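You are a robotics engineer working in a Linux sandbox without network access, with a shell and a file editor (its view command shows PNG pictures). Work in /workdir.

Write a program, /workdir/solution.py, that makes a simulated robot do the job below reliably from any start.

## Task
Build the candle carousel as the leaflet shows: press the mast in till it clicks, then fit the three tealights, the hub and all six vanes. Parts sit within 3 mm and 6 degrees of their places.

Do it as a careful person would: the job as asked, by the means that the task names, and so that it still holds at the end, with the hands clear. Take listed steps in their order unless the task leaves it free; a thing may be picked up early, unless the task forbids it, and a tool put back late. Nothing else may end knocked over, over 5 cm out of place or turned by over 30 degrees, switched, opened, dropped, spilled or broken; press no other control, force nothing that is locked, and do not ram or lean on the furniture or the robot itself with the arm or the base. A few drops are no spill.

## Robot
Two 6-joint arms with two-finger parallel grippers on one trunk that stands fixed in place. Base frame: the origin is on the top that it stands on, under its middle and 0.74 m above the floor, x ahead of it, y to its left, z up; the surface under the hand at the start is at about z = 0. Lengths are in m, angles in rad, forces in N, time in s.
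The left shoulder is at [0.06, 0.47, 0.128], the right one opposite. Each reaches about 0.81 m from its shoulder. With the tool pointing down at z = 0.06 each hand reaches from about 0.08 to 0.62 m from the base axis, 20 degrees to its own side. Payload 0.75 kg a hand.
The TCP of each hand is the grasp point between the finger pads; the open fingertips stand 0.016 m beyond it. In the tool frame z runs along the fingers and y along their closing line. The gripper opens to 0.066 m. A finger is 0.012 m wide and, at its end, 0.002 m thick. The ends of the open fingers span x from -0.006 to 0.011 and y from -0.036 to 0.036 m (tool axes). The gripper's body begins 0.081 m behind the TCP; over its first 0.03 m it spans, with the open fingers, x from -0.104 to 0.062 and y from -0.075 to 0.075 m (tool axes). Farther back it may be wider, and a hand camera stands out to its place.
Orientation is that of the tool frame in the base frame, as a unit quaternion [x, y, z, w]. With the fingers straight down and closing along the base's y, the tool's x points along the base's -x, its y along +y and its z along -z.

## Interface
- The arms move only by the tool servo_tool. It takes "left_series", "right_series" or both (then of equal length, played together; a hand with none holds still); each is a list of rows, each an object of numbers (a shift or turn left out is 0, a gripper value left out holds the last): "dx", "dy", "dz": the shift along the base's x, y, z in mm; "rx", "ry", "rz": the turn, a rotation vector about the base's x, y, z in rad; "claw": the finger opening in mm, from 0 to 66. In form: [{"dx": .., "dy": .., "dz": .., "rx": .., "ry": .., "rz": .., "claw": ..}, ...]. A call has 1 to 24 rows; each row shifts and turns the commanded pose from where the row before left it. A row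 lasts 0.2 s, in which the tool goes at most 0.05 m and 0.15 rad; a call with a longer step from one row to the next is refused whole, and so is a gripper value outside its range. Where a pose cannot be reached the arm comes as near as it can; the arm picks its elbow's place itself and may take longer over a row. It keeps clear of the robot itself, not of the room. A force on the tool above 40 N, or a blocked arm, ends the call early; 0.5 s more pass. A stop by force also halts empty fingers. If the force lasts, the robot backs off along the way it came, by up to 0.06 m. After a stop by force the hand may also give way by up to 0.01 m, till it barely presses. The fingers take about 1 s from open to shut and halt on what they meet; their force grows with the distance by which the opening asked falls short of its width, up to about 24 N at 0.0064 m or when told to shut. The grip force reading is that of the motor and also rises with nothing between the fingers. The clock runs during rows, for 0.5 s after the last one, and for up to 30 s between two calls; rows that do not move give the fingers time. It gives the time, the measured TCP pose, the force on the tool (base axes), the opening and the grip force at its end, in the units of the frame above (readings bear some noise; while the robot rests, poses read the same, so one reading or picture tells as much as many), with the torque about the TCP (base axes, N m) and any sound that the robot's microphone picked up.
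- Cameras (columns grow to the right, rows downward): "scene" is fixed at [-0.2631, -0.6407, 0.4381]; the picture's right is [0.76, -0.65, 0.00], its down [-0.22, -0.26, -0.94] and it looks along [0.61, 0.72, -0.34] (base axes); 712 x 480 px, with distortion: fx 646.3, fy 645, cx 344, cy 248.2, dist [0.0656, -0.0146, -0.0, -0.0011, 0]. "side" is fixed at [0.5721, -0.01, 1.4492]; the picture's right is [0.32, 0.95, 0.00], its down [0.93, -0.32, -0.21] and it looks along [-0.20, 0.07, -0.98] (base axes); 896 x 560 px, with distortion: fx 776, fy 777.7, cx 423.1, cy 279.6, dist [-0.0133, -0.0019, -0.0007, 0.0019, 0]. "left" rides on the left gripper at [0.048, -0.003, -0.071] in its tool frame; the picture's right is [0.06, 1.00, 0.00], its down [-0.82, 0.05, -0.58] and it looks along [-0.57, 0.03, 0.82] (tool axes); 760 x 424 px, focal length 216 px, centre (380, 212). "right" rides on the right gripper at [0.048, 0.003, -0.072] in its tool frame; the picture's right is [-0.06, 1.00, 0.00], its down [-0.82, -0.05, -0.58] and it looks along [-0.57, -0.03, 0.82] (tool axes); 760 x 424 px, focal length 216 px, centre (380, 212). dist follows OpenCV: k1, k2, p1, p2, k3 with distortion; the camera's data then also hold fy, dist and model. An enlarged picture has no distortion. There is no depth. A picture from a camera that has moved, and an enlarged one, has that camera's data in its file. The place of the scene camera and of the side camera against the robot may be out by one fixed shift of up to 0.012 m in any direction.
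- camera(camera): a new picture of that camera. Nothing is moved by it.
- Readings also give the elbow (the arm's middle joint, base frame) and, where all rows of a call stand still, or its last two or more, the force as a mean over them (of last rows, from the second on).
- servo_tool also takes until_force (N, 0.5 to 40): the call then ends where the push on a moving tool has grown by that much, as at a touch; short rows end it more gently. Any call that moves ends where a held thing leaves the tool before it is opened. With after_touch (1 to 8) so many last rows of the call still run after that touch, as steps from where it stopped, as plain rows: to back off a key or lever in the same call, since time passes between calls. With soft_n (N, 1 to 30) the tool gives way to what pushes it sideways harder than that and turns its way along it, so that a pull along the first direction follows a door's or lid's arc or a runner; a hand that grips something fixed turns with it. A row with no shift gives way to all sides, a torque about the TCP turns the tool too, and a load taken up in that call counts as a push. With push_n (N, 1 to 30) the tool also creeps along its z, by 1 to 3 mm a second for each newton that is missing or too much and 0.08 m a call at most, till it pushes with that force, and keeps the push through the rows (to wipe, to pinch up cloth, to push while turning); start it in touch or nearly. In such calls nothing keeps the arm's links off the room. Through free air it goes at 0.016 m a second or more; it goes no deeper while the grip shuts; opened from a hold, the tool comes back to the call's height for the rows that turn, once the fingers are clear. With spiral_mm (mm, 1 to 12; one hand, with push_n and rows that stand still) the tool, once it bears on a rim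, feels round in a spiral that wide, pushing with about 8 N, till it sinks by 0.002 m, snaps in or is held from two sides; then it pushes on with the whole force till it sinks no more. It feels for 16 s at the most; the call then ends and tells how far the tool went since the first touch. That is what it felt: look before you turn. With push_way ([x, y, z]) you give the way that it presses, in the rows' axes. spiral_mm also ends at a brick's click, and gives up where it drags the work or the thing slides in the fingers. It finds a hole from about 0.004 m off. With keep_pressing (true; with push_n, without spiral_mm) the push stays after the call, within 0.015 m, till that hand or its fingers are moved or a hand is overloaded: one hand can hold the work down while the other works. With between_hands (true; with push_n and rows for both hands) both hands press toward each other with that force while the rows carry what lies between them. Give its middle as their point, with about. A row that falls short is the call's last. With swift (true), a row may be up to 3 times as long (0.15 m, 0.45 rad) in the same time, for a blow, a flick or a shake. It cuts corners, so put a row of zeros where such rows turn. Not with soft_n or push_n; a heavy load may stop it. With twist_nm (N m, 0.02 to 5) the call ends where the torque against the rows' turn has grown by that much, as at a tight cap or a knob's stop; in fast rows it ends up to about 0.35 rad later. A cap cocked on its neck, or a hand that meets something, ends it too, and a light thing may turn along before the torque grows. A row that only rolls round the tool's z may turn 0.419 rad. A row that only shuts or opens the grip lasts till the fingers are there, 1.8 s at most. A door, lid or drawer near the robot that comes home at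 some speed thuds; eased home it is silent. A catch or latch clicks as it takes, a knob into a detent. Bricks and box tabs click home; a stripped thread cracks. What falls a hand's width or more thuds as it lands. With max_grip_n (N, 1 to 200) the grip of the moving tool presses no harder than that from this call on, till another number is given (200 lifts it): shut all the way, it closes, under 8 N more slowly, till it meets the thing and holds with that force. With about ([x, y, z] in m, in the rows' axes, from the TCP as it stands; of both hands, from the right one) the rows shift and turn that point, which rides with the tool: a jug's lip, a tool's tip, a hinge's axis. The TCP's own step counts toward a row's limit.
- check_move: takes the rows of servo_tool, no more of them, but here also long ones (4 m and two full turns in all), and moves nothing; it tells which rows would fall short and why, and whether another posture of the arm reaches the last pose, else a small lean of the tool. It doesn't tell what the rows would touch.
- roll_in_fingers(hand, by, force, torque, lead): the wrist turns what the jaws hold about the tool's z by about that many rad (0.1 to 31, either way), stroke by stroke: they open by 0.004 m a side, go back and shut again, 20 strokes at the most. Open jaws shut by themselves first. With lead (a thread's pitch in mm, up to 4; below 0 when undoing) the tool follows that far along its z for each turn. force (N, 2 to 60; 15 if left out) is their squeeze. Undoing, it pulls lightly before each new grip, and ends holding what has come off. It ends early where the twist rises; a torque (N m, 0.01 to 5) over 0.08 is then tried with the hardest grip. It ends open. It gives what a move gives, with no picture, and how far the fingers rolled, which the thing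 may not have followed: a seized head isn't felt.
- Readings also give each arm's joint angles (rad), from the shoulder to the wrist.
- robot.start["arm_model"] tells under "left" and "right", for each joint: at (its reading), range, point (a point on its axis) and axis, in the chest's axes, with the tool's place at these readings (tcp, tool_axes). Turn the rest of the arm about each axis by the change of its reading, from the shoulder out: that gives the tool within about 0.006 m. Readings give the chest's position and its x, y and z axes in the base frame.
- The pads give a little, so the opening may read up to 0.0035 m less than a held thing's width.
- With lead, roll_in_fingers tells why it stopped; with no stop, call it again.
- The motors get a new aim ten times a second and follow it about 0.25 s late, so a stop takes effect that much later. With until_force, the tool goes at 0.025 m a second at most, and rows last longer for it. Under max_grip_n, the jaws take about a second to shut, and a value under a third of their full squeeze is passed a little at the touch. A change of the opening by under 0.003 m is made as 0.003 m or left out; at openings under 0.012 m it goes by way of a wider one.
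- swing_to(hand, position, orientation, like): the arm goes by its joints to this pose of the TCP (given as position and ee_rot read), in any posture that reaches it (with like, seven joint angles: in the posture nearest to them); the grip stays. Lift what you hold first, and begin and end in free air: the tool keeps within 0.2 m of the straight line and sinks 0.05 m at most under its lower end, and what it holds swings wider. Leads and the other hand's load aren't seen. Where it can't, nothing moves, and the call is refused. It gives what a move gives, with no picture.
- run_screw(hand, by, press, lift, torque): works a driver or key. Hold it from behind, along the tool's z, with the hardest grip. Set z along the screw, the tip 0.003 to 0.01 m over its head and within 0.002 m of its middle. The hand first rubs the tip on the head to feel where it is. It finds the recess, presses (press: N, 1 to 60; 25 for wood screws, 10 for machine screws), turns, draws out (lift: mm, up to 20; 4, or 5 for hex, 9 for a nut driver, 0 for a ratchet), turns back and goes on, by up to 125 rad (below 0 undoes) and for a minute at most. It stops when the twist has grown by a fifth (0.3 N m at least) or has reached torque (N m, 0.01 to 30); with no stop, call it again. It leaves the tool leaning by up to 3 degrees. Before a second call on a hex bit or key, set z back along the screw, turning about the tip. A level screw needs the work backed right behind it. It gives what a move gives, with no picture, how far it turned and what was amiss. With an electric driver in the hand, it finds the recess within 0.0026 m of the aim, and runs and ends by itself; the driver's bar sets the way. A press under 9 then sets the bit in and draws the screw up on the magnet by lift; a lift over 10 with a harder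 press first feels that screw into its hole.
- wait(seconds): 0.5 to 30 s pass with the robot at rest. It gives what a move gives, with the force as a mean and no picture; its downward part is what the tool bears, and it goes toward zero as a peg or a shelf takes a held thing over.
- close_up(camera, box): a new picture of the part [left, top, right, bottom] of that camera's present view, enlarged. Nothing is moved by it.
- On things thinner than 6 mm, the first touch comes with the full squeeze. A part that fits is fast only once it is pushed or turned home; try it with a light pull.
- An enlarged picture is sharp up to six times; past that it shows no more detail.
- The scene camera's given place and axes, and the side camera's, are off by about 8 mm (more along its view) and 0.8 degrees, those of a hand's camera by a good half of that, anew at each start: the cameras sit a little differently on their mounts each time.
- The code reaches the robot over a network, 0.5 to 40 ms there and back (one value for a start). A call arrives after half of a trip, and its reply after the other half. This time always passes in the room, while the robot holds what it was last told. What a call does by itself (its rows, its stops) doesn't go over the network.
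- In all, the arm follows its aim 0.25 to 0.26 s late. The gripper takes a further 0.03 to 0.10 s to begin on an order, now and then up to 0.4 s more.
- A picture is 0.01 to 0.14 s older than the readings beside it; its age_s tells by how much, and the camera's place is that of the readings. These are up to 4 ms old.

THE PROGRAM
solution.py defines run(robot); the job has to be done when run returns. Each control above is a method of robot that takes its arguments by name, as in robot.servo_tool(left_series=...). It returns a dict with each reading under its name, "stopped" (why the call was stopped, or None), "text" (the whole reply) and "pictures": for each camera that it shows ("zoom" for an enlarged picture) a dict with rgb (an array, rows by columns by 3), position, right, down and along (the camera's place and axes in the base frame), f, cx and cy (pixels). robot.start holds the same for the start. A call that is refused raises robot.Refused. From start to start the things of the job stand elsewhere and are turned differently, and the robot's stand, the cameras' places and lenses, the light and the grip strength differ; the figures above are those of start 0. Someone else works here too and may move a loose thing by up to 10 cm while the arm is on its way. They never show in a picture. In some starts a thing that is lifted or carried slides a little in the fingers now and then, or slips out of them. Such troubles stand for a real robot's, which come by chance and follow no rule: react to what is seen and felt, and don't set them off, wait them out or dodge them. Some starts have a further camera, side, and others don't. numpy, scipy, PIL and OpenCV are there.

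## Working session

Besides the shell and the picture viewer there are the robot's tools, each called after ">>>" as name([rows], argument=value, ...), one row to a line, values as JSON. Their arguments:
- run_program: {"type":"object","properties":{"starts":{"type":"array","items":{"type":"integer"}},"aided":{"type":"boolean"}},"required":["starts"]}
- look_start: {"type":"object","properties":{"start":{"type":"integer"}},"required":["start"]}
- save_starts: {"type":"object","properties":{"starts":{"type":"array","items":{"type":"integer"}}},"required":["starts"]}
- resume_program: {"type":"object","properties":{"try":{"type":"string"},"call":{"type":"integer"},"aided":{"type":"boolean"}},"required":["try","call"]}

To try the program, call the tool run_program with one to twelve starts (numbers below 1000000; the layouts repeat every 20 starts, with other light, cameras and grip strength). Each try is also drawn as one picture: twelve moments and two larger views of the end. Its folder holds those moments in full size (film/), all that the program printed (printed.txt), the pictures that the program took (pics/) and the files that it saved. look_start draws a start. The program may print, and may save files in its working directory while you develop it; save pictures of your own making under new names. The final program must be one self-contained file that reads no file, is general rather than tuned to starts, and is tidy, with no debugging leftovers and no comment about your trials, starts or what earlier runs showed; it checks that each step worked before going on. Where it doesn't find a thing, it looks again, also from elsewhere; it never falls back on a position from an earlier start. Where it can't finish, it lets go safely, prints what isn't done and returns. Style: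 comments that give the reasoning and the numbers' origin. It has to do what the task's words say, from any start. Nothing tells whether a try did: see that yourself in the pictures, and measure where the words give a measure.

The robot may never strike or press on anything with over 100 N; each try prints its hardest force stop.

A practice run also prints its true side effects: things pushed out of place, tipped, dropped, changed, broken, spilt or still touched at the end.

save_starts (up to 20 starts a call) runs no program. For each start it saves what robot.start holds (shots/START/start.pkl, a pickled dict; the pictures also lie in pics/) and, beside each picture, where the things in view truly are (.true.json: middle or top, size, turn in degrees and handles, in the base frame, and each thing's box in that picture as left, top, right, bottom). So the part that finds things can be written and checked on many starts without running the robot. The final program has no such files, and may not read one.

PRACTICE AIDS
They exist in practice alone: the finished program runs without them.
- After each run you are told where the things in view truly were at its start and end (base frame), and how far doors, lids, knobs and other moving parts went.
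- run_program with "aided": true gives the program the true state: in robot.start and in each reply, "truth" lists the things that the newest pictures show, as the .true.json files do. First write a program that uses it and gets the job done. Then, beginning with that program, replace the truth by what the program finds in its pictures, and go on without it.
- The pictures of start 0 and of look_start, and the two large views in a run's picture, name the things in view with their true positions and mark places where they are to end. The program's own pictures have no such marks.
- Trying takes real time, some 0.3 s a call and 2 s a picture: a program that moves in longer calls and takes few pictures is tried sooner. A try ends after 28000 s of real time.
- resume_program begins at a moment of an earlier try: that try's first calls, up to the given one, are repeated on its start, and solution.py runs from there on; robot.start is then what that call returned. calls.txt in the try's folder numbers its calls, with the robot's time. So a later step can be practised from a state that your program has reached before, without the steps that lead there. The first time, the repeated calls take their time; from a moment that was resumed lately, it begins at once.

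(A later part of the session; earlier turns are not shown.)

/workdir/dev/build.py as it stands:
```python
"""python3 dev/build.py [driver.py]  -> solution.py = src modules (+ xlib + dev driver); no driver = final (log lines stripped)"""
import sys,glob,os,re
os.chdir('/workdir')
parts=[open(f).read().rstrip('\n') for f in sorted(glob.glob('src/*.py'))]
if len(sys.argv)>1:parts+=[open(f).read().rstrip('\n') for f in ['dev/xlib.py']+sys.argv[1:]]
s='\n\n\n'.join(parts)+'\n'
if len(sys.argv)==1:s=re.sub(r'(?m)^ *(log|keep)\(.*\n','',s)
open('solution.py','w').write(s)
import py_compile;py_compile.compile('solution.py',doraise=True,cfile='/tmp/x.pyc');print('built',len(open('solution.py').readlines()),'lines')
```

```bash
cd /workdir; cat src/j_hands.py
```

```text
# --------------------------------------------------------------------------
# Picking up, handing over and putting in place, each checked by eye
# --------------------------------------------------------------------------

POSTURE_DOUBT = prior(np.array([1, 1, 0.7]) * MM, 0.5 * DEG)    # how far two postures of the calibrated arms disagree
GRIP_DOUBT = prior(np.array([0.8, 0.5, 0.8]) * MM, np.array([1.5, 3, 2.5]) * DEG)     # in the tool's axes
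# How a thing may have moved unseen. The fingers fix it across their faces, but it may slide between them.
ANY_WAY = prior(6 * MM, 9 * DEG)
ON_THE_TABLE = prior(np.array([6, 6, 1.5]) * MM, np.array([2, 2, 9]) * DEG)
IN_THE_FINGERS = prior(np.array([6, 1, 6]) * MM, np.array([3, 10, 6]) * DEG)
EMPTY = 0.4 * MM        # shut fingers read less than this; on a petal they read 0.8 mm


class Lost(Trouble):
    """A part is not where it was believed to be."""

    def __init__(self, thing):
        super().__init__("the %s is not where it was" % thing.name)
        self.thing = thing


@contextlib.contextmanager
def trying(reach, thing):
    """If something goes wrong within, that grasp is avoided from then on."""
    try:
        yield
    except Trouble:
        thing.shunned.add((reach.arm, reach.grasp))
        raise


def expect_at(reach, thing, distance, angle):
    """A grasp was checked for room only where the part was believed to be."""
    if np.any(np.array(apart(reach.tool, thing.pose @ reach.grasp.hold)) > (distance, angle)):
        raise Trouble("the %s has shifted" % thing.name)


def loosened(information, by):
    """A belief after some more doubt has come in."""
    return np.linalg.inv(np.linalg.inv(information + prior(0.005, 0.15)) + np.linalg.inv(by))


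def turned_belief(information, R):
    both = np.kron(np.eye(2), R)
    return both @ information @ both.T


def is_home(thing, seat):
    """Within the 3 mm and 6 degrees allowed, less the error of a measurement (and a vane's droop)."""
    distance, angle = pose_change(thing.shape, seat.pose, thing.pose)
    if thing.shape is VANE:
        return distance < 2.2 * MM and angle < 4.5 * DEG
    return distance < 2.7 * MM and angle < 5 * DEG


def offset(thing, seat):
    """Where the end of a part that goes in first is, from where it will be."""
    return apply(thing.pose, thing.shape.entry) - apply(seat.pose, thing.shape.entry)


def has_entered(thing, seat):
    """Whether a peg or the needle is so far in that the part will stay when it is let go."""
    x, y, z = offset(thing, seat)
    return z < seat.depth - 0.006 and math.hypot(x, y) < 0.005


def in_slot(thing, seat):
    """Whether a vane has its peg at least partly in a slot."""
    distance, angle = pose_change(thing.shape, seat.pose, thing.pose)
    return thing.shape is VANE and distance < PEG_LENGTH * MM and angle < 20 * DEG


def is_missing(view, pose, others):
    """Whether a view shows that there is no vane at a pose: under 30 % of it has its colours (else over 55 %)."""
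    petal = np.array([(x, y, 0) for x in range(18, 60, 6) for y in (-6, 0, 6)]) * MM
    points = apply(pose, np.vstack([np.linspace((14, 0, 7), (35, 0, 7), 8) * MM, apply(PETAL, petal)]))
    pixels, depth = view.project(points)
    seen = view.inside(pixels, depth) & view.unhidden(points, others)
    if seen.sum() < 6:
        return False
    # Look 2 mm around each point, as a petal may be seen edge-on.
    around = (0.002 * view.f / depth[seen])[:, None, None] * np.array([(0, 0), (1, 0), (-1, 0), (0, 1), (0, -1)])
    rgb = view.sample(pixels[seen, None] + around)
    return np.maximum(likeness(PINK, rgb, view.cast), likeness(WOOD, rgb, view.cast)).max(1).mean() < 0.3


class Hands(Cell):
    def __init__(self, robot):
        super().__init__(robot)
        self.planner = Planner(self.scene)

    def close_look(self, arm, thing):
        return self.look(arm, thing.middle, thing.shape.radius + 0.008)

    def refit(self, thing, views, belief, slack=ANY_WAY, riders=()):
        """Fit a thing near where it is believed to be, then with more slack.

        Gives the share of its outline that is found, or 0 if it isn't there.
        """
        movers, things = [thing, *riders], self.scene.things
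        expected = [mover.pose for mover in movers]
        best = Fit(), expected, belief
        for reaches, belief in (((3, 2, 1.5, 1), belief), ((10, 7, 4, 2.5, 1.5, 1), loosened(belief, slack))):
            for mover, pose in zip(movers, expected):
                mover.pose = pose
            fit = fit_edges([(view, thing) for view in views], movers, things, reaches, belief)
            if fit.share > best[0].share + 0.1 * (best[0].share > thing.shape.least_share):
                best = fit, [mover.pose for mover in movers], belief
            if fit.share > 0.8:
                break
        fit, poses, belief = best
        found = fit.share > thing.shape.least_share and fit.count >= 25
        log("refit", thing.name, "share %.2f" % fit.share, fit.count, difference(expected[0], poses[0]) / [MM, MM, MM, DEG, DEG, DEG])
        for mover, pose in zip(movers, poses if found else expected):
            mover.pose = pose
        if found:
            thing.information = fit.information + belief
        keep(self, "view", views, thing)
        return fit.share * found

    def sight(self, arm, thing, slack=ANY_WAY):
        return self.refit(thing, [self.close_look(arm, thing)], loosened(thing.information, POSTURE_DOUBT), slack)

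    def sight_held(self, arm, view=None):
        """Measure how the part lies in the fingers."""
        thing, view = arm.held, view or self.close_look(arm, arm.held)
        if abs(arm.opening - arm.gripped) > 2.5 * MM:   # the fingers have got onto another part of it, or off it
            raise Lost(thing)
        belief, slack = (turned_belief(doubt, arm.pose[:3, :3]) for doubt in (GRIP_DOUBT, IN_THE_FINGERS))
        for swung in (0, 20, -20, 40, -40) if arm.opening > EMPTY else (0,):
            thing.pose = arm.pose @ shift(*TIP) @ turn(Y, swung * DEG) @ shift(*-TIP) @ arm.grip
            if self.refit(thing, [view], belief, slack):
                before, arm.grip = arm.grip, inverse(arm.pose) @ thing.pose
                slide = apply(arm.grip, thing.shape.entry) - apply(before, thing.shape.entry)
                arm.unsure |= np.linalg.norm(slide) > 2.5 * MM
                return
        thing.pose = arm.pose @ arm.grip
        raise Lost(thing)

    def show(self, arm):
        """Let the other hand look at a held part from the side.

        A hand's own camera sees little of what it holds, and may misjudge by 3 mm how far off that is.
        """
        thing, arm.unsure = arm.held, False
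        goal = self.viewpoint(arm.other, thing, 0.14, (0, 75), [(arm.pose @ arm.calibration.mount)[:3, 3]])
        log("show", goal)
        if goal is not None:
            with contextlib.suppress(Trouble):
                self.travel(arm.other, goal, meeting=True)
                thing.information = turned_belief(IN_THE_FINGERS, arm.pose[:3, :3])
                if self.sight(arm.other, thing) and self.sight(arm, thing):
                    arm.grip = inverse(arm.pose) @ thing.pose
                thing.pose = arm.pose @ arm.grip

    def match_rotor(self, view, spin):
        """Fit the rotor from a trial turn. Gives the share of its slots' and shanks' edges found, and the fitted turn.

        The hub's rim looks the same at any turn, and the petals wobble too much to count.
        """
        rotor = self.scene.rotor()
        trial = [Thing(t.name, t.shape, about_mast(spin) @ t.pose) for t in rotor]
        things = trial + [t for t in self.scene.things if t not in rotor]
        fit = fit_edges([(view, t) for t in trial], trial, things, (5, 3, 1.5), prior(1 * MM, np.array([1.5, 1.5, 6]) * DEG))
        found = [m["good"][m["in_hole"] if m["thing"] is trial[0] else m["outline"] & (m["colours"] == WOOD)]
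                 for m in fit.matches]
        return sum(map(np.sum, found)) / (sum(map(len, found)) + 3), wrapped(yaw(trial[0].pose) - yaw(rotor[0].pose))

    def sight_rotor(self, arm, view=None):
        """Measure the hub on its needle, where it tips by two degrees and spins at a touch. Gives its turn."""
        scene = self.scene
        scene.reseat()
        hub, *vanes = scene.rotor()
        before, view = yaw(hub.pose), view or self.close_look(arm, hub)
        # The right turn finds some 90 % of the edges, a wrong one under 45 %, and one that is
        # off by whole slots up to 85 %. A greater turn has to fit clearly better than a smaller one.
        share, spin = self.match_rotor(view, 0)
        for trial in (7, -7, 14, -14, 21, -21, 28, -28):
            if share < 0.8:
                share, spin = max((share, spin), self.match_rotor(view, trial * DEG), key=lambda m: m[0] - 0.2 * abs(m[1]))
        # Only a vane that is seen not to be there is a reason to think that it has gone round by whole slots.
        others, spins = [t for t in scene.things if t not in vanes], spin + np.arange(6) * 60 * DEG
        possible = [trial for trial in spins if not any(is_missing(view, about_mast(trial) @ v.pose, others) for v in vanes)]
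        if spin not in possible:
            other = max((self.match_rotor(view, trial) for trial in possible), default=(0, 0))
            if other[0] > max(share + 0.1, 0.75):
                share, spin = other
        log("rotor", "%.2f %.0f" % (share, spin / DEG))
        scene.spin_rotor(spin * (share > 0.45))
        belief = prior(1 * MM, 1.5 * DEG)
        if not self.refit(hub, [view], belief, prior(3 * MM, np.array([5, 5, 1]) * DEG), vanes) and share < 0.45:
            raise Lost(hub)
        scene.note_spin()
        return wrapped(yaw(hub.pose) - before)

    def expect_rotor(self, arm, view=None):
        if abs(self.sight_rotor(arm, view)) > 10 * DEG:
            raise Trouble("the hub has turned")

    def await_rotor(self, arm):
        """Watch the hub till it has come to rest."""
        for count in range(10):
            if count:
                arm.call(self.robot.wait, seconds=1.0)
            if abs(self.sight_rotor(arm)) < (2 if count else 4) * DEG:
                break
        self.scene.reseat()

    def shut(self, arm, width):
        """Close the fingers; tells whether they have met something of this width."""
        arm.send(np.array([arm.command] * 2), 0.0)
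        log("shut on", "%.1f of %.1f" % (arm.opening / MM, width / MM), arm.reply[arm.side + "_finger_force"])
        # The pads give by up to 3.5 mm.
        return max(width - 0.0045, EMPTY) < arm.opening < width + 0.003

    def open(self, arm, opening):
        arm.held = None
        arm.send(np.array([arm.command] * 2), opening)

    def let_go(self, arm, opening):
        self.open(arm, opening)
        self.draw_back(arm)

    def draw_back(self, arm):
        """Back out along the fingers. Near the end of the arm's reach, lean a little or stop short."""
        start = arm.pose
        arm.go(start @ shift(z=-0.012), 0.006, rest=0)
        leans = [(0, 0)] + [(angle, azimuth) for angle in (4, 8) for azimuth in range(0, 360, 45)]
        goals = np.array([start @ shift(*TIP - back * Z) @ turn(heading(azimuth), angle * DEG) @ shift(*-TIP)
                          for back in (HOVER, 0.035, 0.025) for angle, azimuth in leans])
        in_reach = np.abs(arm.angles(goals) - arm.q).max(1) < 0.8
        arm.go(goals[np.argmax(in_reach)], 0.02)

    def set_down(self, arm, drop, opening):
        """Lower the held part and let go; by steps, as it may hang lower than it is believed to."""
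        start = arm.pose
        for depth in np.linspace(0, drop, 1 + math.ceil(drop / 0.01))[1:]:
            arm.go(shift(z=-depth) @ start, 0.005)
            if arm.pose[2, 3] > start[2, 3] - depth + 0.004:
                break
        self.let_go(arm, opening)

    def reach_in(self, reach, thing):
        """From the hover, bring the open fingers round a part. Tells whether they have got there."""
        arm, tool = reach.arm, thing.pose @ reach.grasp.hold
        arm.go(tool @ shift(z=-0.014), 0.02, within=1 * MM)
        arm.go(tool, 0.006, within=1.3 * MM)
        log("at grasp", (apply(arm.pose, TIP) - apply(tool, TIP)) / MM)
        return arm.miss(tool) < 3 * MM

    def take(self, reach, thing):
        arm = reach.arm
        with trying(reach, thing):
            if not (self.reach_in(reach, thing) and self.shut(arm, reach.grasp.width)):
                self.let_go(arm, reach.opening)
                raise Trouble("the fingers missed the " + thing.name)
        # The closing fingers draw the part to their middle.
        grip = inverse(arm.pose) @ thing.pose
        grip[1, 3] -= apply(grip @ reach.grasp.hold, TIP)[1]
        arm.held, arm.grip, arm.grasp, arm.gripped, arm.unsure = thing, grip, reach.grasp, arm.opening, False
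        thing.pose = arm.pose @ grip

    def pick(self, reach, thing):
        arm = reach.arm
        with trying(reach, thing):
            self.travel(arm, reach.hover, reach.opening)
        # A poor fit may mean that from afar a part was taken to lie the wrong way up.
        if self.sight(arm, thing, ON_THE_TABLE) < thing.shape.least_share + 0.13 * (not thing.seen_closely):
            raise Lost(thing)
        expect_at(reach, thing, 0.005, 8 * DEG)
        self.take(reach, thing)
        lying, low = thing.pose, arm.pose[2, 3]
        try:
            with trying(reach, thing):
                arm.go(shift(z=0.004) @ arm.pose, 0.004, rest=0)
                arm.go(shift(z=LIFT - 0.004) @ arm.pose, 0.012)
                self.sight_held(arm)
        except Trouble:
            # Nothing is carried off that hangs in the fingers who knows how. It is sought where it was, first.
            self.set_down(arm, max(arm.pose[2, 3] - low, 0) * (arm.opening > EMPTY), reach.opening)
            thing.pose = lying
            raise Trouble("the %s slipped" % thing.name) from None

    def hand_over(self, giving, taking):
        giver, taker, thing = giving.arm, taking.arm, giving.arm.held
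        self.travel(giver, giving.hover)
        with trying(taking, thing):
            self.travel(taker, taking.hover, taking.opening, meeting=True)
            if not self.sight(taker, thing):
                raise Lost(thing)
        giver.grip = inverse(giver.pose) @ thing.pose
        expect_at(taking, thing, 0.008, 12 * DEG)
        self.take(taking, thing)
        self.let_go(giver, giving.opening)
        self.sight_held(taker)

    def aim(self, arm, seat):
        """One picture of the held part and its seat: what is off in the calibration then cancels."""
        scene, thing, over, support = self.scene, arm.held, arm.pose, seat.support
        scene.reseat()
        if thing.shape is HUB and support.shape is MAST:
            # The hub hides the needle below it, so draw it aside, away from the camera.
            with contextlib.suppress(Trouble):
                arm.go(shift(*-0.042 * unit(over[:3, 0] * [1, 1, 0]) + 0.005 * Z) @ over, 0.02)
        view = self.look(arm, (apply(seat.pose, thing.shape.entry) + thing.middle) / 2, 0.065)
        self.sight_held(arm, view)
        if arm.unsure and support is not scene.board:
            self.show(arm)
        if support.shape is HUB:
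            self.expect_rotor(arm, view)
            # The peg will right the hub; and should it have drawn the hub up, it has to push it down again.
            seen, known = (apply(pose, HUB_TOP * MM * Z) for pose in (support.pose, support.seat.pose))
            support.pose = shift(*np.clip(seen - known, -0.002, 0.002)) @ support.seat.pose
        elif support is not scene.board:
            # Where it is too much hidden, its known place is good to a millimetre as well.
            self.refit(support, [view], prior(np.array([1, 1, 0.5]) * MM, 0.2 * DEG))

    def lower(self, arm, seat, height, step, within=None, aside=0.0):
        """Take the held part to this height over its seat, and so far aside along its x."""
        goal = shift(z=height) @ seat.pose @ shift(x=aside) @ inverse(arm.grip)
        arm.go(goal, step, within, apply(arm.grip, arm.held.shape.entry))
        log("lowered to", "%.0f" % (height / MM), (offset(arm.held, seat) - height * Z) / MM, arm.reply[arm.side + "_contact_force"])

    def enter(self, arm, seat):
        """Get the held part into its seat; if it stays on the rim or slips off it, look and aim again."""
        thing = arm.held
        # A held vane is seen 0.5 mm too far from the hub's middle on average, and at most 1.7 mm.
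        for aside in np.array([0.5, 0.8, 1.8, -0.5]) * MM * (thing.shape is VANE):
            self.aim(arm, seat)
            if np.linalg.norm(offset(thing, seat)[:2]) > 0.01:
                self.lower(arm, seat, seat.depth + OVER, 0.02)
            self.lower(arm, seat, seat.depth + 0.003, 0.008, 0.9 * MM, aside)
            # The arm gives about 1 mm per newton, so a part on the rim is pressed with some 6 N only.
            self.lower(arm, seat, max(seat.depth - 0.007, -0.001), 0.003, aside=aside)
            if offset(thing, seat)[2] < max(seat.depth - 0.003, 0.003) and self.push_down(arm, seat):
                return
            arm.go(shift(z=seat.depth + 0.01 - offset(thing, seat)[2]) @ arm.pose, 0.006)
            arm.unsure = True
        raise Trouble("the %s doesn't go in" % thing.name)

    def push_down(self, arm, seat):
        """Aim below the seat, which presses by as many newtons as millimetres. Tells whether the part is in."""
        # A vane may jam at any height, and the hub tips away under it by a millimetre.
        aims = {VANE: (-0.003, -0.007), HUB: (-0.001, -0.005), MAST: (-0.001,), TEALIGHT: ()}[arm.held.shape]
        for height in aims if seat.depth else ():
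            with contextlib.suppress(Trouble):
                self.lower(arm, seat, height, 0.003)
            if not has_entered(arm.held, seat):
                return False
            if offset(arm.held, seat)[2] < 0.001:
                break
        if arm.held.shape not in (VANE, HUB) or not seat.depth:
            return True
        # The readings would be the same if the part had given way between the fingers; and it would fall far.
        try:
            self.sight_held(arm)
        except Lost:
            return offset(arm.held, seat)[2] < 0.003
        log("held in seat", offset(arm.held, seat) / MM)
        return has_entered(arm.held, seat)

    def press_home(self, arm):
        """Push the mast down till its catch is heard; such a push fit takes 30 N at the most."""
        for force in (18, 24, 30):
            if not arm.snapped:
                arm.call(self.robot.servo_tool, **{arm.side + "_series": [{}] * 7}, push_n=force, push_way=[0, 0, -1])
        arm.anchor()

    def place(self, reach):
        """Put the held part in its seat and open the fingers."""
        arm, seat, thing = reach.arm, reach.seat, reach.arm.held
        self.travel(arm, reach.hover)
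        arm.snapped = False
        self.enter(arm, seat)
        if thing.shape is MAST:
            # It may have clicked even if the push breaks off, and must not be pulled at then.
            with contextlib.suppress(Trouble):
                self.press_home(arm)
        self.open(arm, reach.opening)
        thing.pose, thing.shunned = seat.pose, set()

    def press_again(self, vane):
        """Push a vane on into its slot; pulling it out would lift the hub off with it. Gives the arm."""
        grasps = [g for g in grasps_of("vane") if g.seats]
        reach = min((r for arm in self.arms for r in self.planner.picks(arm, vane, grasps, 1)),
                    key=lambda r: r.cost, default=None)
        if not reach:
            raise Trouble("a vane that stands too high is out of reach")
        arm, local = reach.arm, inverse(vane.seat.pose) @ vane.pose
        self.travel(arm, reach.hover, reach.opening)
        self.expect_rotor(arm)
        vane.pose = vane.seat.pose @ local
        self.sight(arm, vane)
        self.take(reach, vane)
        with contextlib.suppress(Trouble):
            self.lower(arm, vane.seat, -0.007, 0.003)
        self.let_go(arm, reach.opening)
        return arm

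    def second_look(self, arm, thing, views):
        """Add a close view of a thing from another side."""
        for arm in (arm, arm.other):
            goal = self.viewpoint(arm, thing, 0.07, unlike=[view.pose[:3, 3] for view in views])
            if goal is not None and not arm.held:
                with contextlib.suppress(Trouble):
                    self.travel(arm, goal)
                    return views.append(self.seat_look(arm, thing))

    def seat_look(self, arm, thing):
        """A close view of a seated part; of a vane, together with the hub."""
        if thing.shape is VANE:
            return self.look(arm, apply(thing.pose, 0.02 * X), 0.075)
        return self.close_look(arm, thing)

    def sits(self, arm, thing):
        """Whether a part is home in its seat. Raises Lost if it is gone."""
        views = [self.seat_look(arm, thing)]
        for again in (False, True):
            self.scene.reseat()
            if again:
                self.second_look(arm, thing, views)
            if thing.shape is VANE:     # it is judged against the hub as the same picture shows it
                views = views[-1:]
                self.sight_rotor(views[0].arm, views[0])
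            found = self.refit(thing, views, prior(np.array([0.8, 0.8, 1.5]) * MM, 2 * DEG))
            log("off seat", thing.name, np.array(pose_change(thing.shape, thing.seat.pose, thing.pose)) / [MM, DEG], difference(thing.seat.pose, thing.pose) / [MM, MM, MM, DEG, DEG, DEG])
            if found and is_home(thing, thing.seat):
                return True
        if not found:
            raise Lost(thing)
        return False

    def drag_rotor(self, arm, angle):
        """With the open fingers round a seated vane, turn the hub. Caged so, it neither jams nor runs on."""
        path, done = self.planner.drag(arm, arm.pose, angle)
        log("drag", angle / DEG, done / DEG)
        if len(path):
            for q in path[[len(path) // 2, -1]]:
                if ball_gap(*arm_balls(arm, q), *arm_balls(arm.other, arm.other.q)) < ARMS_APART:
                    self.park(arm.other, make_way=False)
            arm.follow(path, rest=2)
            self.scene.spin_rotor(done)

    def turn_rotor(self, arms, angle):
        reach = self.planner.crank(arms, angle)
        if not reach:
            raise Trouble("the hub can't be turned")
        arm = reach.arm
        if arm.other.held:
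            self.park(arm.other)
        self.travel(arm, reach.hover, reach.opening)
        self.expect_rotor(arm)
        if self.reach_in(reach, reach.vane):
            self.drag_rotor(arm, angle)
        self.draw_back(arm)
        self.await_rotor(arm)
```

```bash
cd /workdir; python3 dev/build.py; grep -n "log(\|keep(\|traceback\|describe" solution.py; cp solution.py dev/final_0525.py
```

```text
built 2953 lines
439:    """log(R/G) and log(B/G), which hardly change with brightness; +8 tames the grain in shadows."""
440:    logs = np.log(rgb + np.float32(8))
```

>>> run_program(starts=[120,121,122,123,124,125], aided=false)

```text
start 120: the program ran to its end; ended at 621 s after 424 calls; force stops 0; side effects: none; picture: runs/033_start120/film.png
truly, at the start (base frame, m): red heart tealight middle [0.29, 0.49, 0.017], turned 129.0 degrees; red heart tealight middle [0.232, 0.226, 0.021], turned 48.0 degrees; red heart tealight middle [0.199, 0.149, 0.017], turned -110.0 degrees; fan hub middle [0.359, 0.306, 0.026], turned -102.0 degrees; petal vane middle [0.206, -0.236, 0.01], turned 68.0 degrees; petal vane middle [0.348, -0.061, 0.029], turned 125.0 degrees; petal vane middle [0.451, -0.109, 0.019], turned -10.0 degrees; petal vane middle [0.21, -0.087, 0.015], turned 51.0 degrees; petal vane middle [0.341, -0.219, 0.02], turned 69.0 degrees; petal vane middle [0.521, -0.233, 0.015], turned 121.0 degrees; brass mast middle [0.443, 0.23, 0.088], turned -90.0 degrees; carousel base middle [0.363, 0.08, 0.019], turned -90.0 degrees; teal work board middle [0.373, 0.08, 0.014], turned -90.0 degrees; candle carousel leaflet middle [0.64, 0.08, 0.133], turned -90.0 degrees
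truly, at the end (base frame, m): red heart tealight middle [0.388, 0.037, 0.035], turned 31.0 degrees; red heart tealight middle [0.389, 0.124, 0.035], turned 150.0 degrees; red heart tealight middle [0.312, 0.08, 0.035], turned -90.0 degrees; fan hub middle [0.363, 0.08, 0.161], turned -35.0 degrees; petal vane middle [0.413, 0.045, 0.161], turned -35.0 degrees; petal vane middle [0.312, 0.115, 0.161], turned 145.0 degrees; petal vane middle [0.418, 0.106, 0.161], turned 25.0 degrees; petal vane middle [0.368, 0.141, 0.161], turned 85.0 degrees; petal vane middle [0.307, 0.054, 0.161], turned -155.0 degrees; petal vane middle [0.358, 0.019, 0.161], turned -95.0 degrees; brass mast middle [0.363, 0.08, 0.09], turned 148.0 degrees; carousel base middle [0.363, 0.08, 0.019], turned -90.0 degrees; teal work board middle [0.373, 0.08, 0.014], turned -90.0 degrees

start 121: the program ran to its end; ended at 660 s after 441 calls; force stops 0; side effects: none; picture: runs/033_start121/film.png
truly, at the start (base frame, m): red heart tealight middle [0.302, 0.048, 0.021], turned 91.0 degrees; red heart tealight middle [0.238, 0.001, 0.021], turned -115.0 degrees; red heart tealight middle [0.241, -0.088, 0.021], turned 30.0 degrees; fan hub middle [0.345, 0.26, 0.026], turned 160.0 degrees; petal vane middle [0.193, -0.364, 0.01], turned 52.0 degrees; petal vane middle [0.358, -0.246, 0.029], turned -90.0 degrees; petal vane middle [0.396, -0.207, 0.02], turned -81.0 degrees; petal vane middle [0.171, -0.18, 0.011], turned -47.0 degrees; petal vane middle [0.385, -0.407, 0.016], turned -47.0 degrees; petal vane middle [0.521, -0.351, 0.022], turned -132.0 degrees; brass mast middle [0.443, 0.08, 0.088], turned -90.0 degrees; carousel base middle [0.363, -0.07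, 0.019], turned -90.0 degrees; teal work board middle [0.373, -0.07, 0.014], turned -90.0 degrees
truly, at the end (base frame, m): red heart tealight middle [0.388, -0.026, 0.035], turned 150.0 degrees; red heart tealight middle [0.314, -0.069, 0.035], turned -90.0 degrees; red heart tealight middle [0.389, -0.113, 0.035], turned 29.0 degrees; fan hub middle [0.364, -0.07, 0.161], turned -31.0 degrees; petal vane middle [0.311, -0.039, 0.161], turned 149.0 degrees; petal vane middle [0.309, -0.1, 0.161], turned -151.0 degrees; petal vane middle [0.365, -0.009, 0.161], turned 89.0 degrees; petal vane middle [0.417, -0.041, 0.161], turned 29.0 degrees; petal vane middle [0.362, -0.132, 0.161], turned -91.0 degrees; petal vane middle [0.416, -0.102, 0.161], turned -31.0 degrees; brass mast middle [0.363, -0.07, 0.09], turned -57.0 degrees; carousel base middle [0.363, -0.07, 0.019], turned -90.0 degrees

start 122: the program ran to its end; ended at 802 s after 460 calls; force stops 0; side effects: none; picture: runs/033_start122/film.png
truly, at the start (base frame, m): red heart tealight middle [0.093, 0.033, 0.012], turned -94.0 degrees; red heart tealight middle [0.033, 0.107, 0.012], turned -35.0 degrees; red heart tealight middle [0.204, 0.353, 0.021], turned -122.0 degrees; fan hub middle [0.347, 0.36, 0.026], turned 68.0 degrees; petal vane middle [0.236, -0.35, 0.018], turned -19.0 degrees; petal vane middle [0.434, 0.105, 0.019], turned 53.0 degrees; petal vane middle [0.436, -0.138, 0.019], turned -117.0 degrees; petal vane middle [0.285, -0.249, 0.023], turned 24.0 degrees; petal vane middle [0.393, -0.25, 0.022], turned 177.0 degrees; petal vane middle [0.388, -0.359, 0.023], turned 146.0 degrees; brass mast middle [0.393, 0.18, 0.088], turned -90.0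 degrees; carousel base middle [0.313, 0.03, 0.019], turned -90.0 degrees; teal work board middle [0.323, 0.03, 0.014], turned -90.0 degrees; candle carousel leaflet middle [0.59, 0.03, 0.133], turned -90.0 degrees
truly, at the end (base frame, m): red heart tealight middle [0.339, -0.013, 0.035], turned 30.0 degrees; red heart tealight middle [0.263, 0.029, 0.035], turned -91.0 degrees; red heart tealight middle [0.338, 0.074, 0.035], turned 149.0 degrees; fan hub middle [0.313, 0.03, 0.161], turned -166.0 degrees; petal vane middle [0.33, 0.089, 0.161], turned 74.0 degrees; petal vane middle [0.373, 0.045, 0.161], turned 14.0 degrees; petal vane middle [0.27, 0.074, 0.161], turned 134.0 degrees; petal vane middle [0.297, -0.029, 0.161], turned -106.0 degrees; petal vane middle [0.254, 0.015, 0.161], turned -166.0 degrees; petal vane middle [0.356, -0.014, 0.161], turned -46.0 degrees; brass mast middle [0.313, 0.03, 0.09], turned -5.0 degrees

start 123: the program ran to its end; ended at 676 s after 420 calls; force stops 0; side effects: none; picture: runs/033_start123/film.png
truly, at the start (base frame, m): red heart tealight middle [0.15, 0.007, 0.012], turned 154.0 degrees; red heart tealight middle [0.232, 0.376, 0.021], turned 95.0 degrees; red heart tealight middle [0.231, 0.086, 0.021], turned 177.0 degrees; fan hub middle [0.391, 0.353, 0.026], turned 135.0 degrees; petal vane middle [0.185, 0.153, 0.01], turned 77.0 degrees; petal vane middle [0.347, -0.116, 0.019], turned 81.0 degrees; petal vane middle [0.504, -0.011, 0.019], turned -104.0 degrees; petal vane middle [0.236, -0.368, 0.014], turned -161.0 degrees; petal vane middle [0.344, -0.325, 0.019], turned -108.0 degrees; petal vane middle [0.467, -0.297, 0.018], turned -151.0 degrees; brass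 mast middle [0.443, 0.18, 0.088], turned -90.0 degrees; carousel base middle [0.363, 0.03, 0.019], turned -90.0 degrees; teal work board middle [0.373, 0.03, 0.014], turned -90.0 degrees; candle carousel leaflet middle [0.642, 0.046, 0.133], turned -89.0 degrees
truly, at the end (base frame, m): red heart tealight middle [0.389, -0.013, 0.035], turned 31.0 degrees; red heart tealight middle [0.388, 0.073, 0.035], turned 151.0 degrees; red heart tealight middle [0.313, 0.03, 0.035], turned -89.0 degrees; fan hub middle [0.363, 0.03, 0.161], turned 35.0 degrees; petal vane middle [0.369, -0.031, 0.161], turned -85.0 degrees; petal vane middle [0.357, 0.091, 0.161], turned 96.0 degrees; petal vane middle [0.413, 0.066, 0.161], turned 35.0 degrees; petal vane middle [0.419, 0.004, 0.161], turned -25.0 degrees; petal vane middle [0.307, 0.055, 0.161], turned 155.0 degrees; petal vane middle [0.313, -0.005, 0.161], turned -145.0 degrees; brass mast middle [0.363, 0.03, 0.09], turned 178.0 degrees

start 124: the program ran to its end; ended at 618 s after 387 calls; force stops 0; side effects: none; picture: runs/033_start124/film.png
truly, at the start (base frame, m): red heart tealight middle [0.234, -0.03, 0.021], turned -115.0 degrees; red heart tealight middle [0.165, 0.166, 0.012], turned -52.0 degrees; red heart tealight middle [0.266, 0.356, 0.021], turned 12.0 degrees; fan hub middle [0.436, 0.206, 0.026], turned 144.0 degrees; petal vane middle [0.279, -0.211, 0.02], turned 86.0 degrees; petal vane middle [0.358, -0.195, 0.029], turned -90.0 degrees; petal vane middle [0.445, -0.177, 0.022], turned 143.0 degrees; petal vane middle [0.281, -0.352, 0.019], turned -17.0 degrees; petal vane middle [0.358, -0.32, 0.029], turned -90.0 degrees; petal vane middle [0.502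, -0.337, 0.019], turned -58.0 degrees; brass mast middle [0.443, 0.13, 0.088], turned -90.0 degrees; carousel base middle [0.363, -0.02, 0.019], turned -90.0 degrees; teal work board middle [0.373, -0.02, 0.014], turned -90.0 degrees; candle carousel leaflet middle [0.643, -0.037, 0.133], turned -90.0 degrees
truly, at the end (base frame, m): red heart tealight middle [0.312, -0.02, 0.035], turned -90.0 degrees; red heart tealight middle [0.388, 0.023, 0.035], turned 150.0 degrees; red heart tealight middle [0.388, -0.062, 0.035], turned 31.0 degrees; fan hub middle [0.363, -0.02, 0.161], turned -26.0 degrees; petal vane middle [0.368, -0.081, 0.161], turned -86.0 degrees; petal vane middle [0.312, -0.055, 0.161], turned -146.0 degrees; petal vane middle [0.414, 0.015, 0.161], turned 34.0 degrees; petal vane middle [0.418, -0.047, 0.161], turned -26.0 degrees; petal vane middle [0.358, 0.041, 0.161], turned 94.0 degrees; petal vane middle [0.307, 0.007, 0.161], turned 154.0 degrees; brass mast middle [0.363, -0.02, 0.09], turned -86.0 degrees

start 125: the program ran to its end; ended at 871 s after 536 calls; force stops 0; side effects: none; picture: runs/033_start125/film.png
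truly, at the start (base frame, m): red heart tealight middle [0.197, 0.273, 0.021], turned 55.0 degrees; red heart tealight middle [0.142, 0.183, 0.015], turned -53.0 degrees; red heart tealight middle [0.255, 0.344, 0.021], turned 113.0 degrees; fan hub middle [0.435, 0.229, 0.026], turned 116.0 degrees; petal vane middle [0.125, -0.002, 0.013], turned 146.0 degrees; petal vane middle [0.309, -0.191, 0.021], turned 143.0 degrees; petal vane middle [0.431, -0.174, 0.019], turned -134.0 degrees; petal vane middle [0.104, -0.239, 0.011], turned 64.0 degrees; petal vane middle [0.294, -0.416, 0.014], turned -160.0 degrees; petal vane middle [0.403, -0.328, 0.016], turned 17.0 degrees; brass mast middle [0.393, 0.13, 0.088], turned -90.0 degrees; carousel base middle [0.313, -0.02, 0.019], turned -90.0 degrees; teal work board middle [0.323, -0.02, 0.014], turned -90.0 degrees; candle carousel leaflet middle [0.595, -0.033, 0.133], turned -89.0 degrees
truly, at the end (base frame, m): red heart tealight middle [0.339, 0.023, 0.035], turned 149.0 degrees; red heart tealight middle [0.263, -0.019, 0.035], turned -90.0 degrees; red heart tealight middle [0.338, -0.062, 0.035], turned 30.0 degrees; fan hub middle [0.313, -0.02, 0.161], turned 31.0 degrees; petal vane middle [0.367, -0.05, 0.161], turned -29.0 degrees; petal vane middle [0.366, 0.011, 0.161], turned 31.0 degrees; petal vane middle [0.26, -0.052, 0.161], turned -149.0 degrees; petal vane middle [0.312, 0.041, 0.161], turned 91.0 degrees; petal vane middle [0.26, 0.01, 0.161], turned 151.0 degrees; petal vane middle [0.314, -0.082, 0.161], turned -89.0 degrees; brass mast middle [0.313, -0.02, 0.09], turned -32.0 degrees
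```

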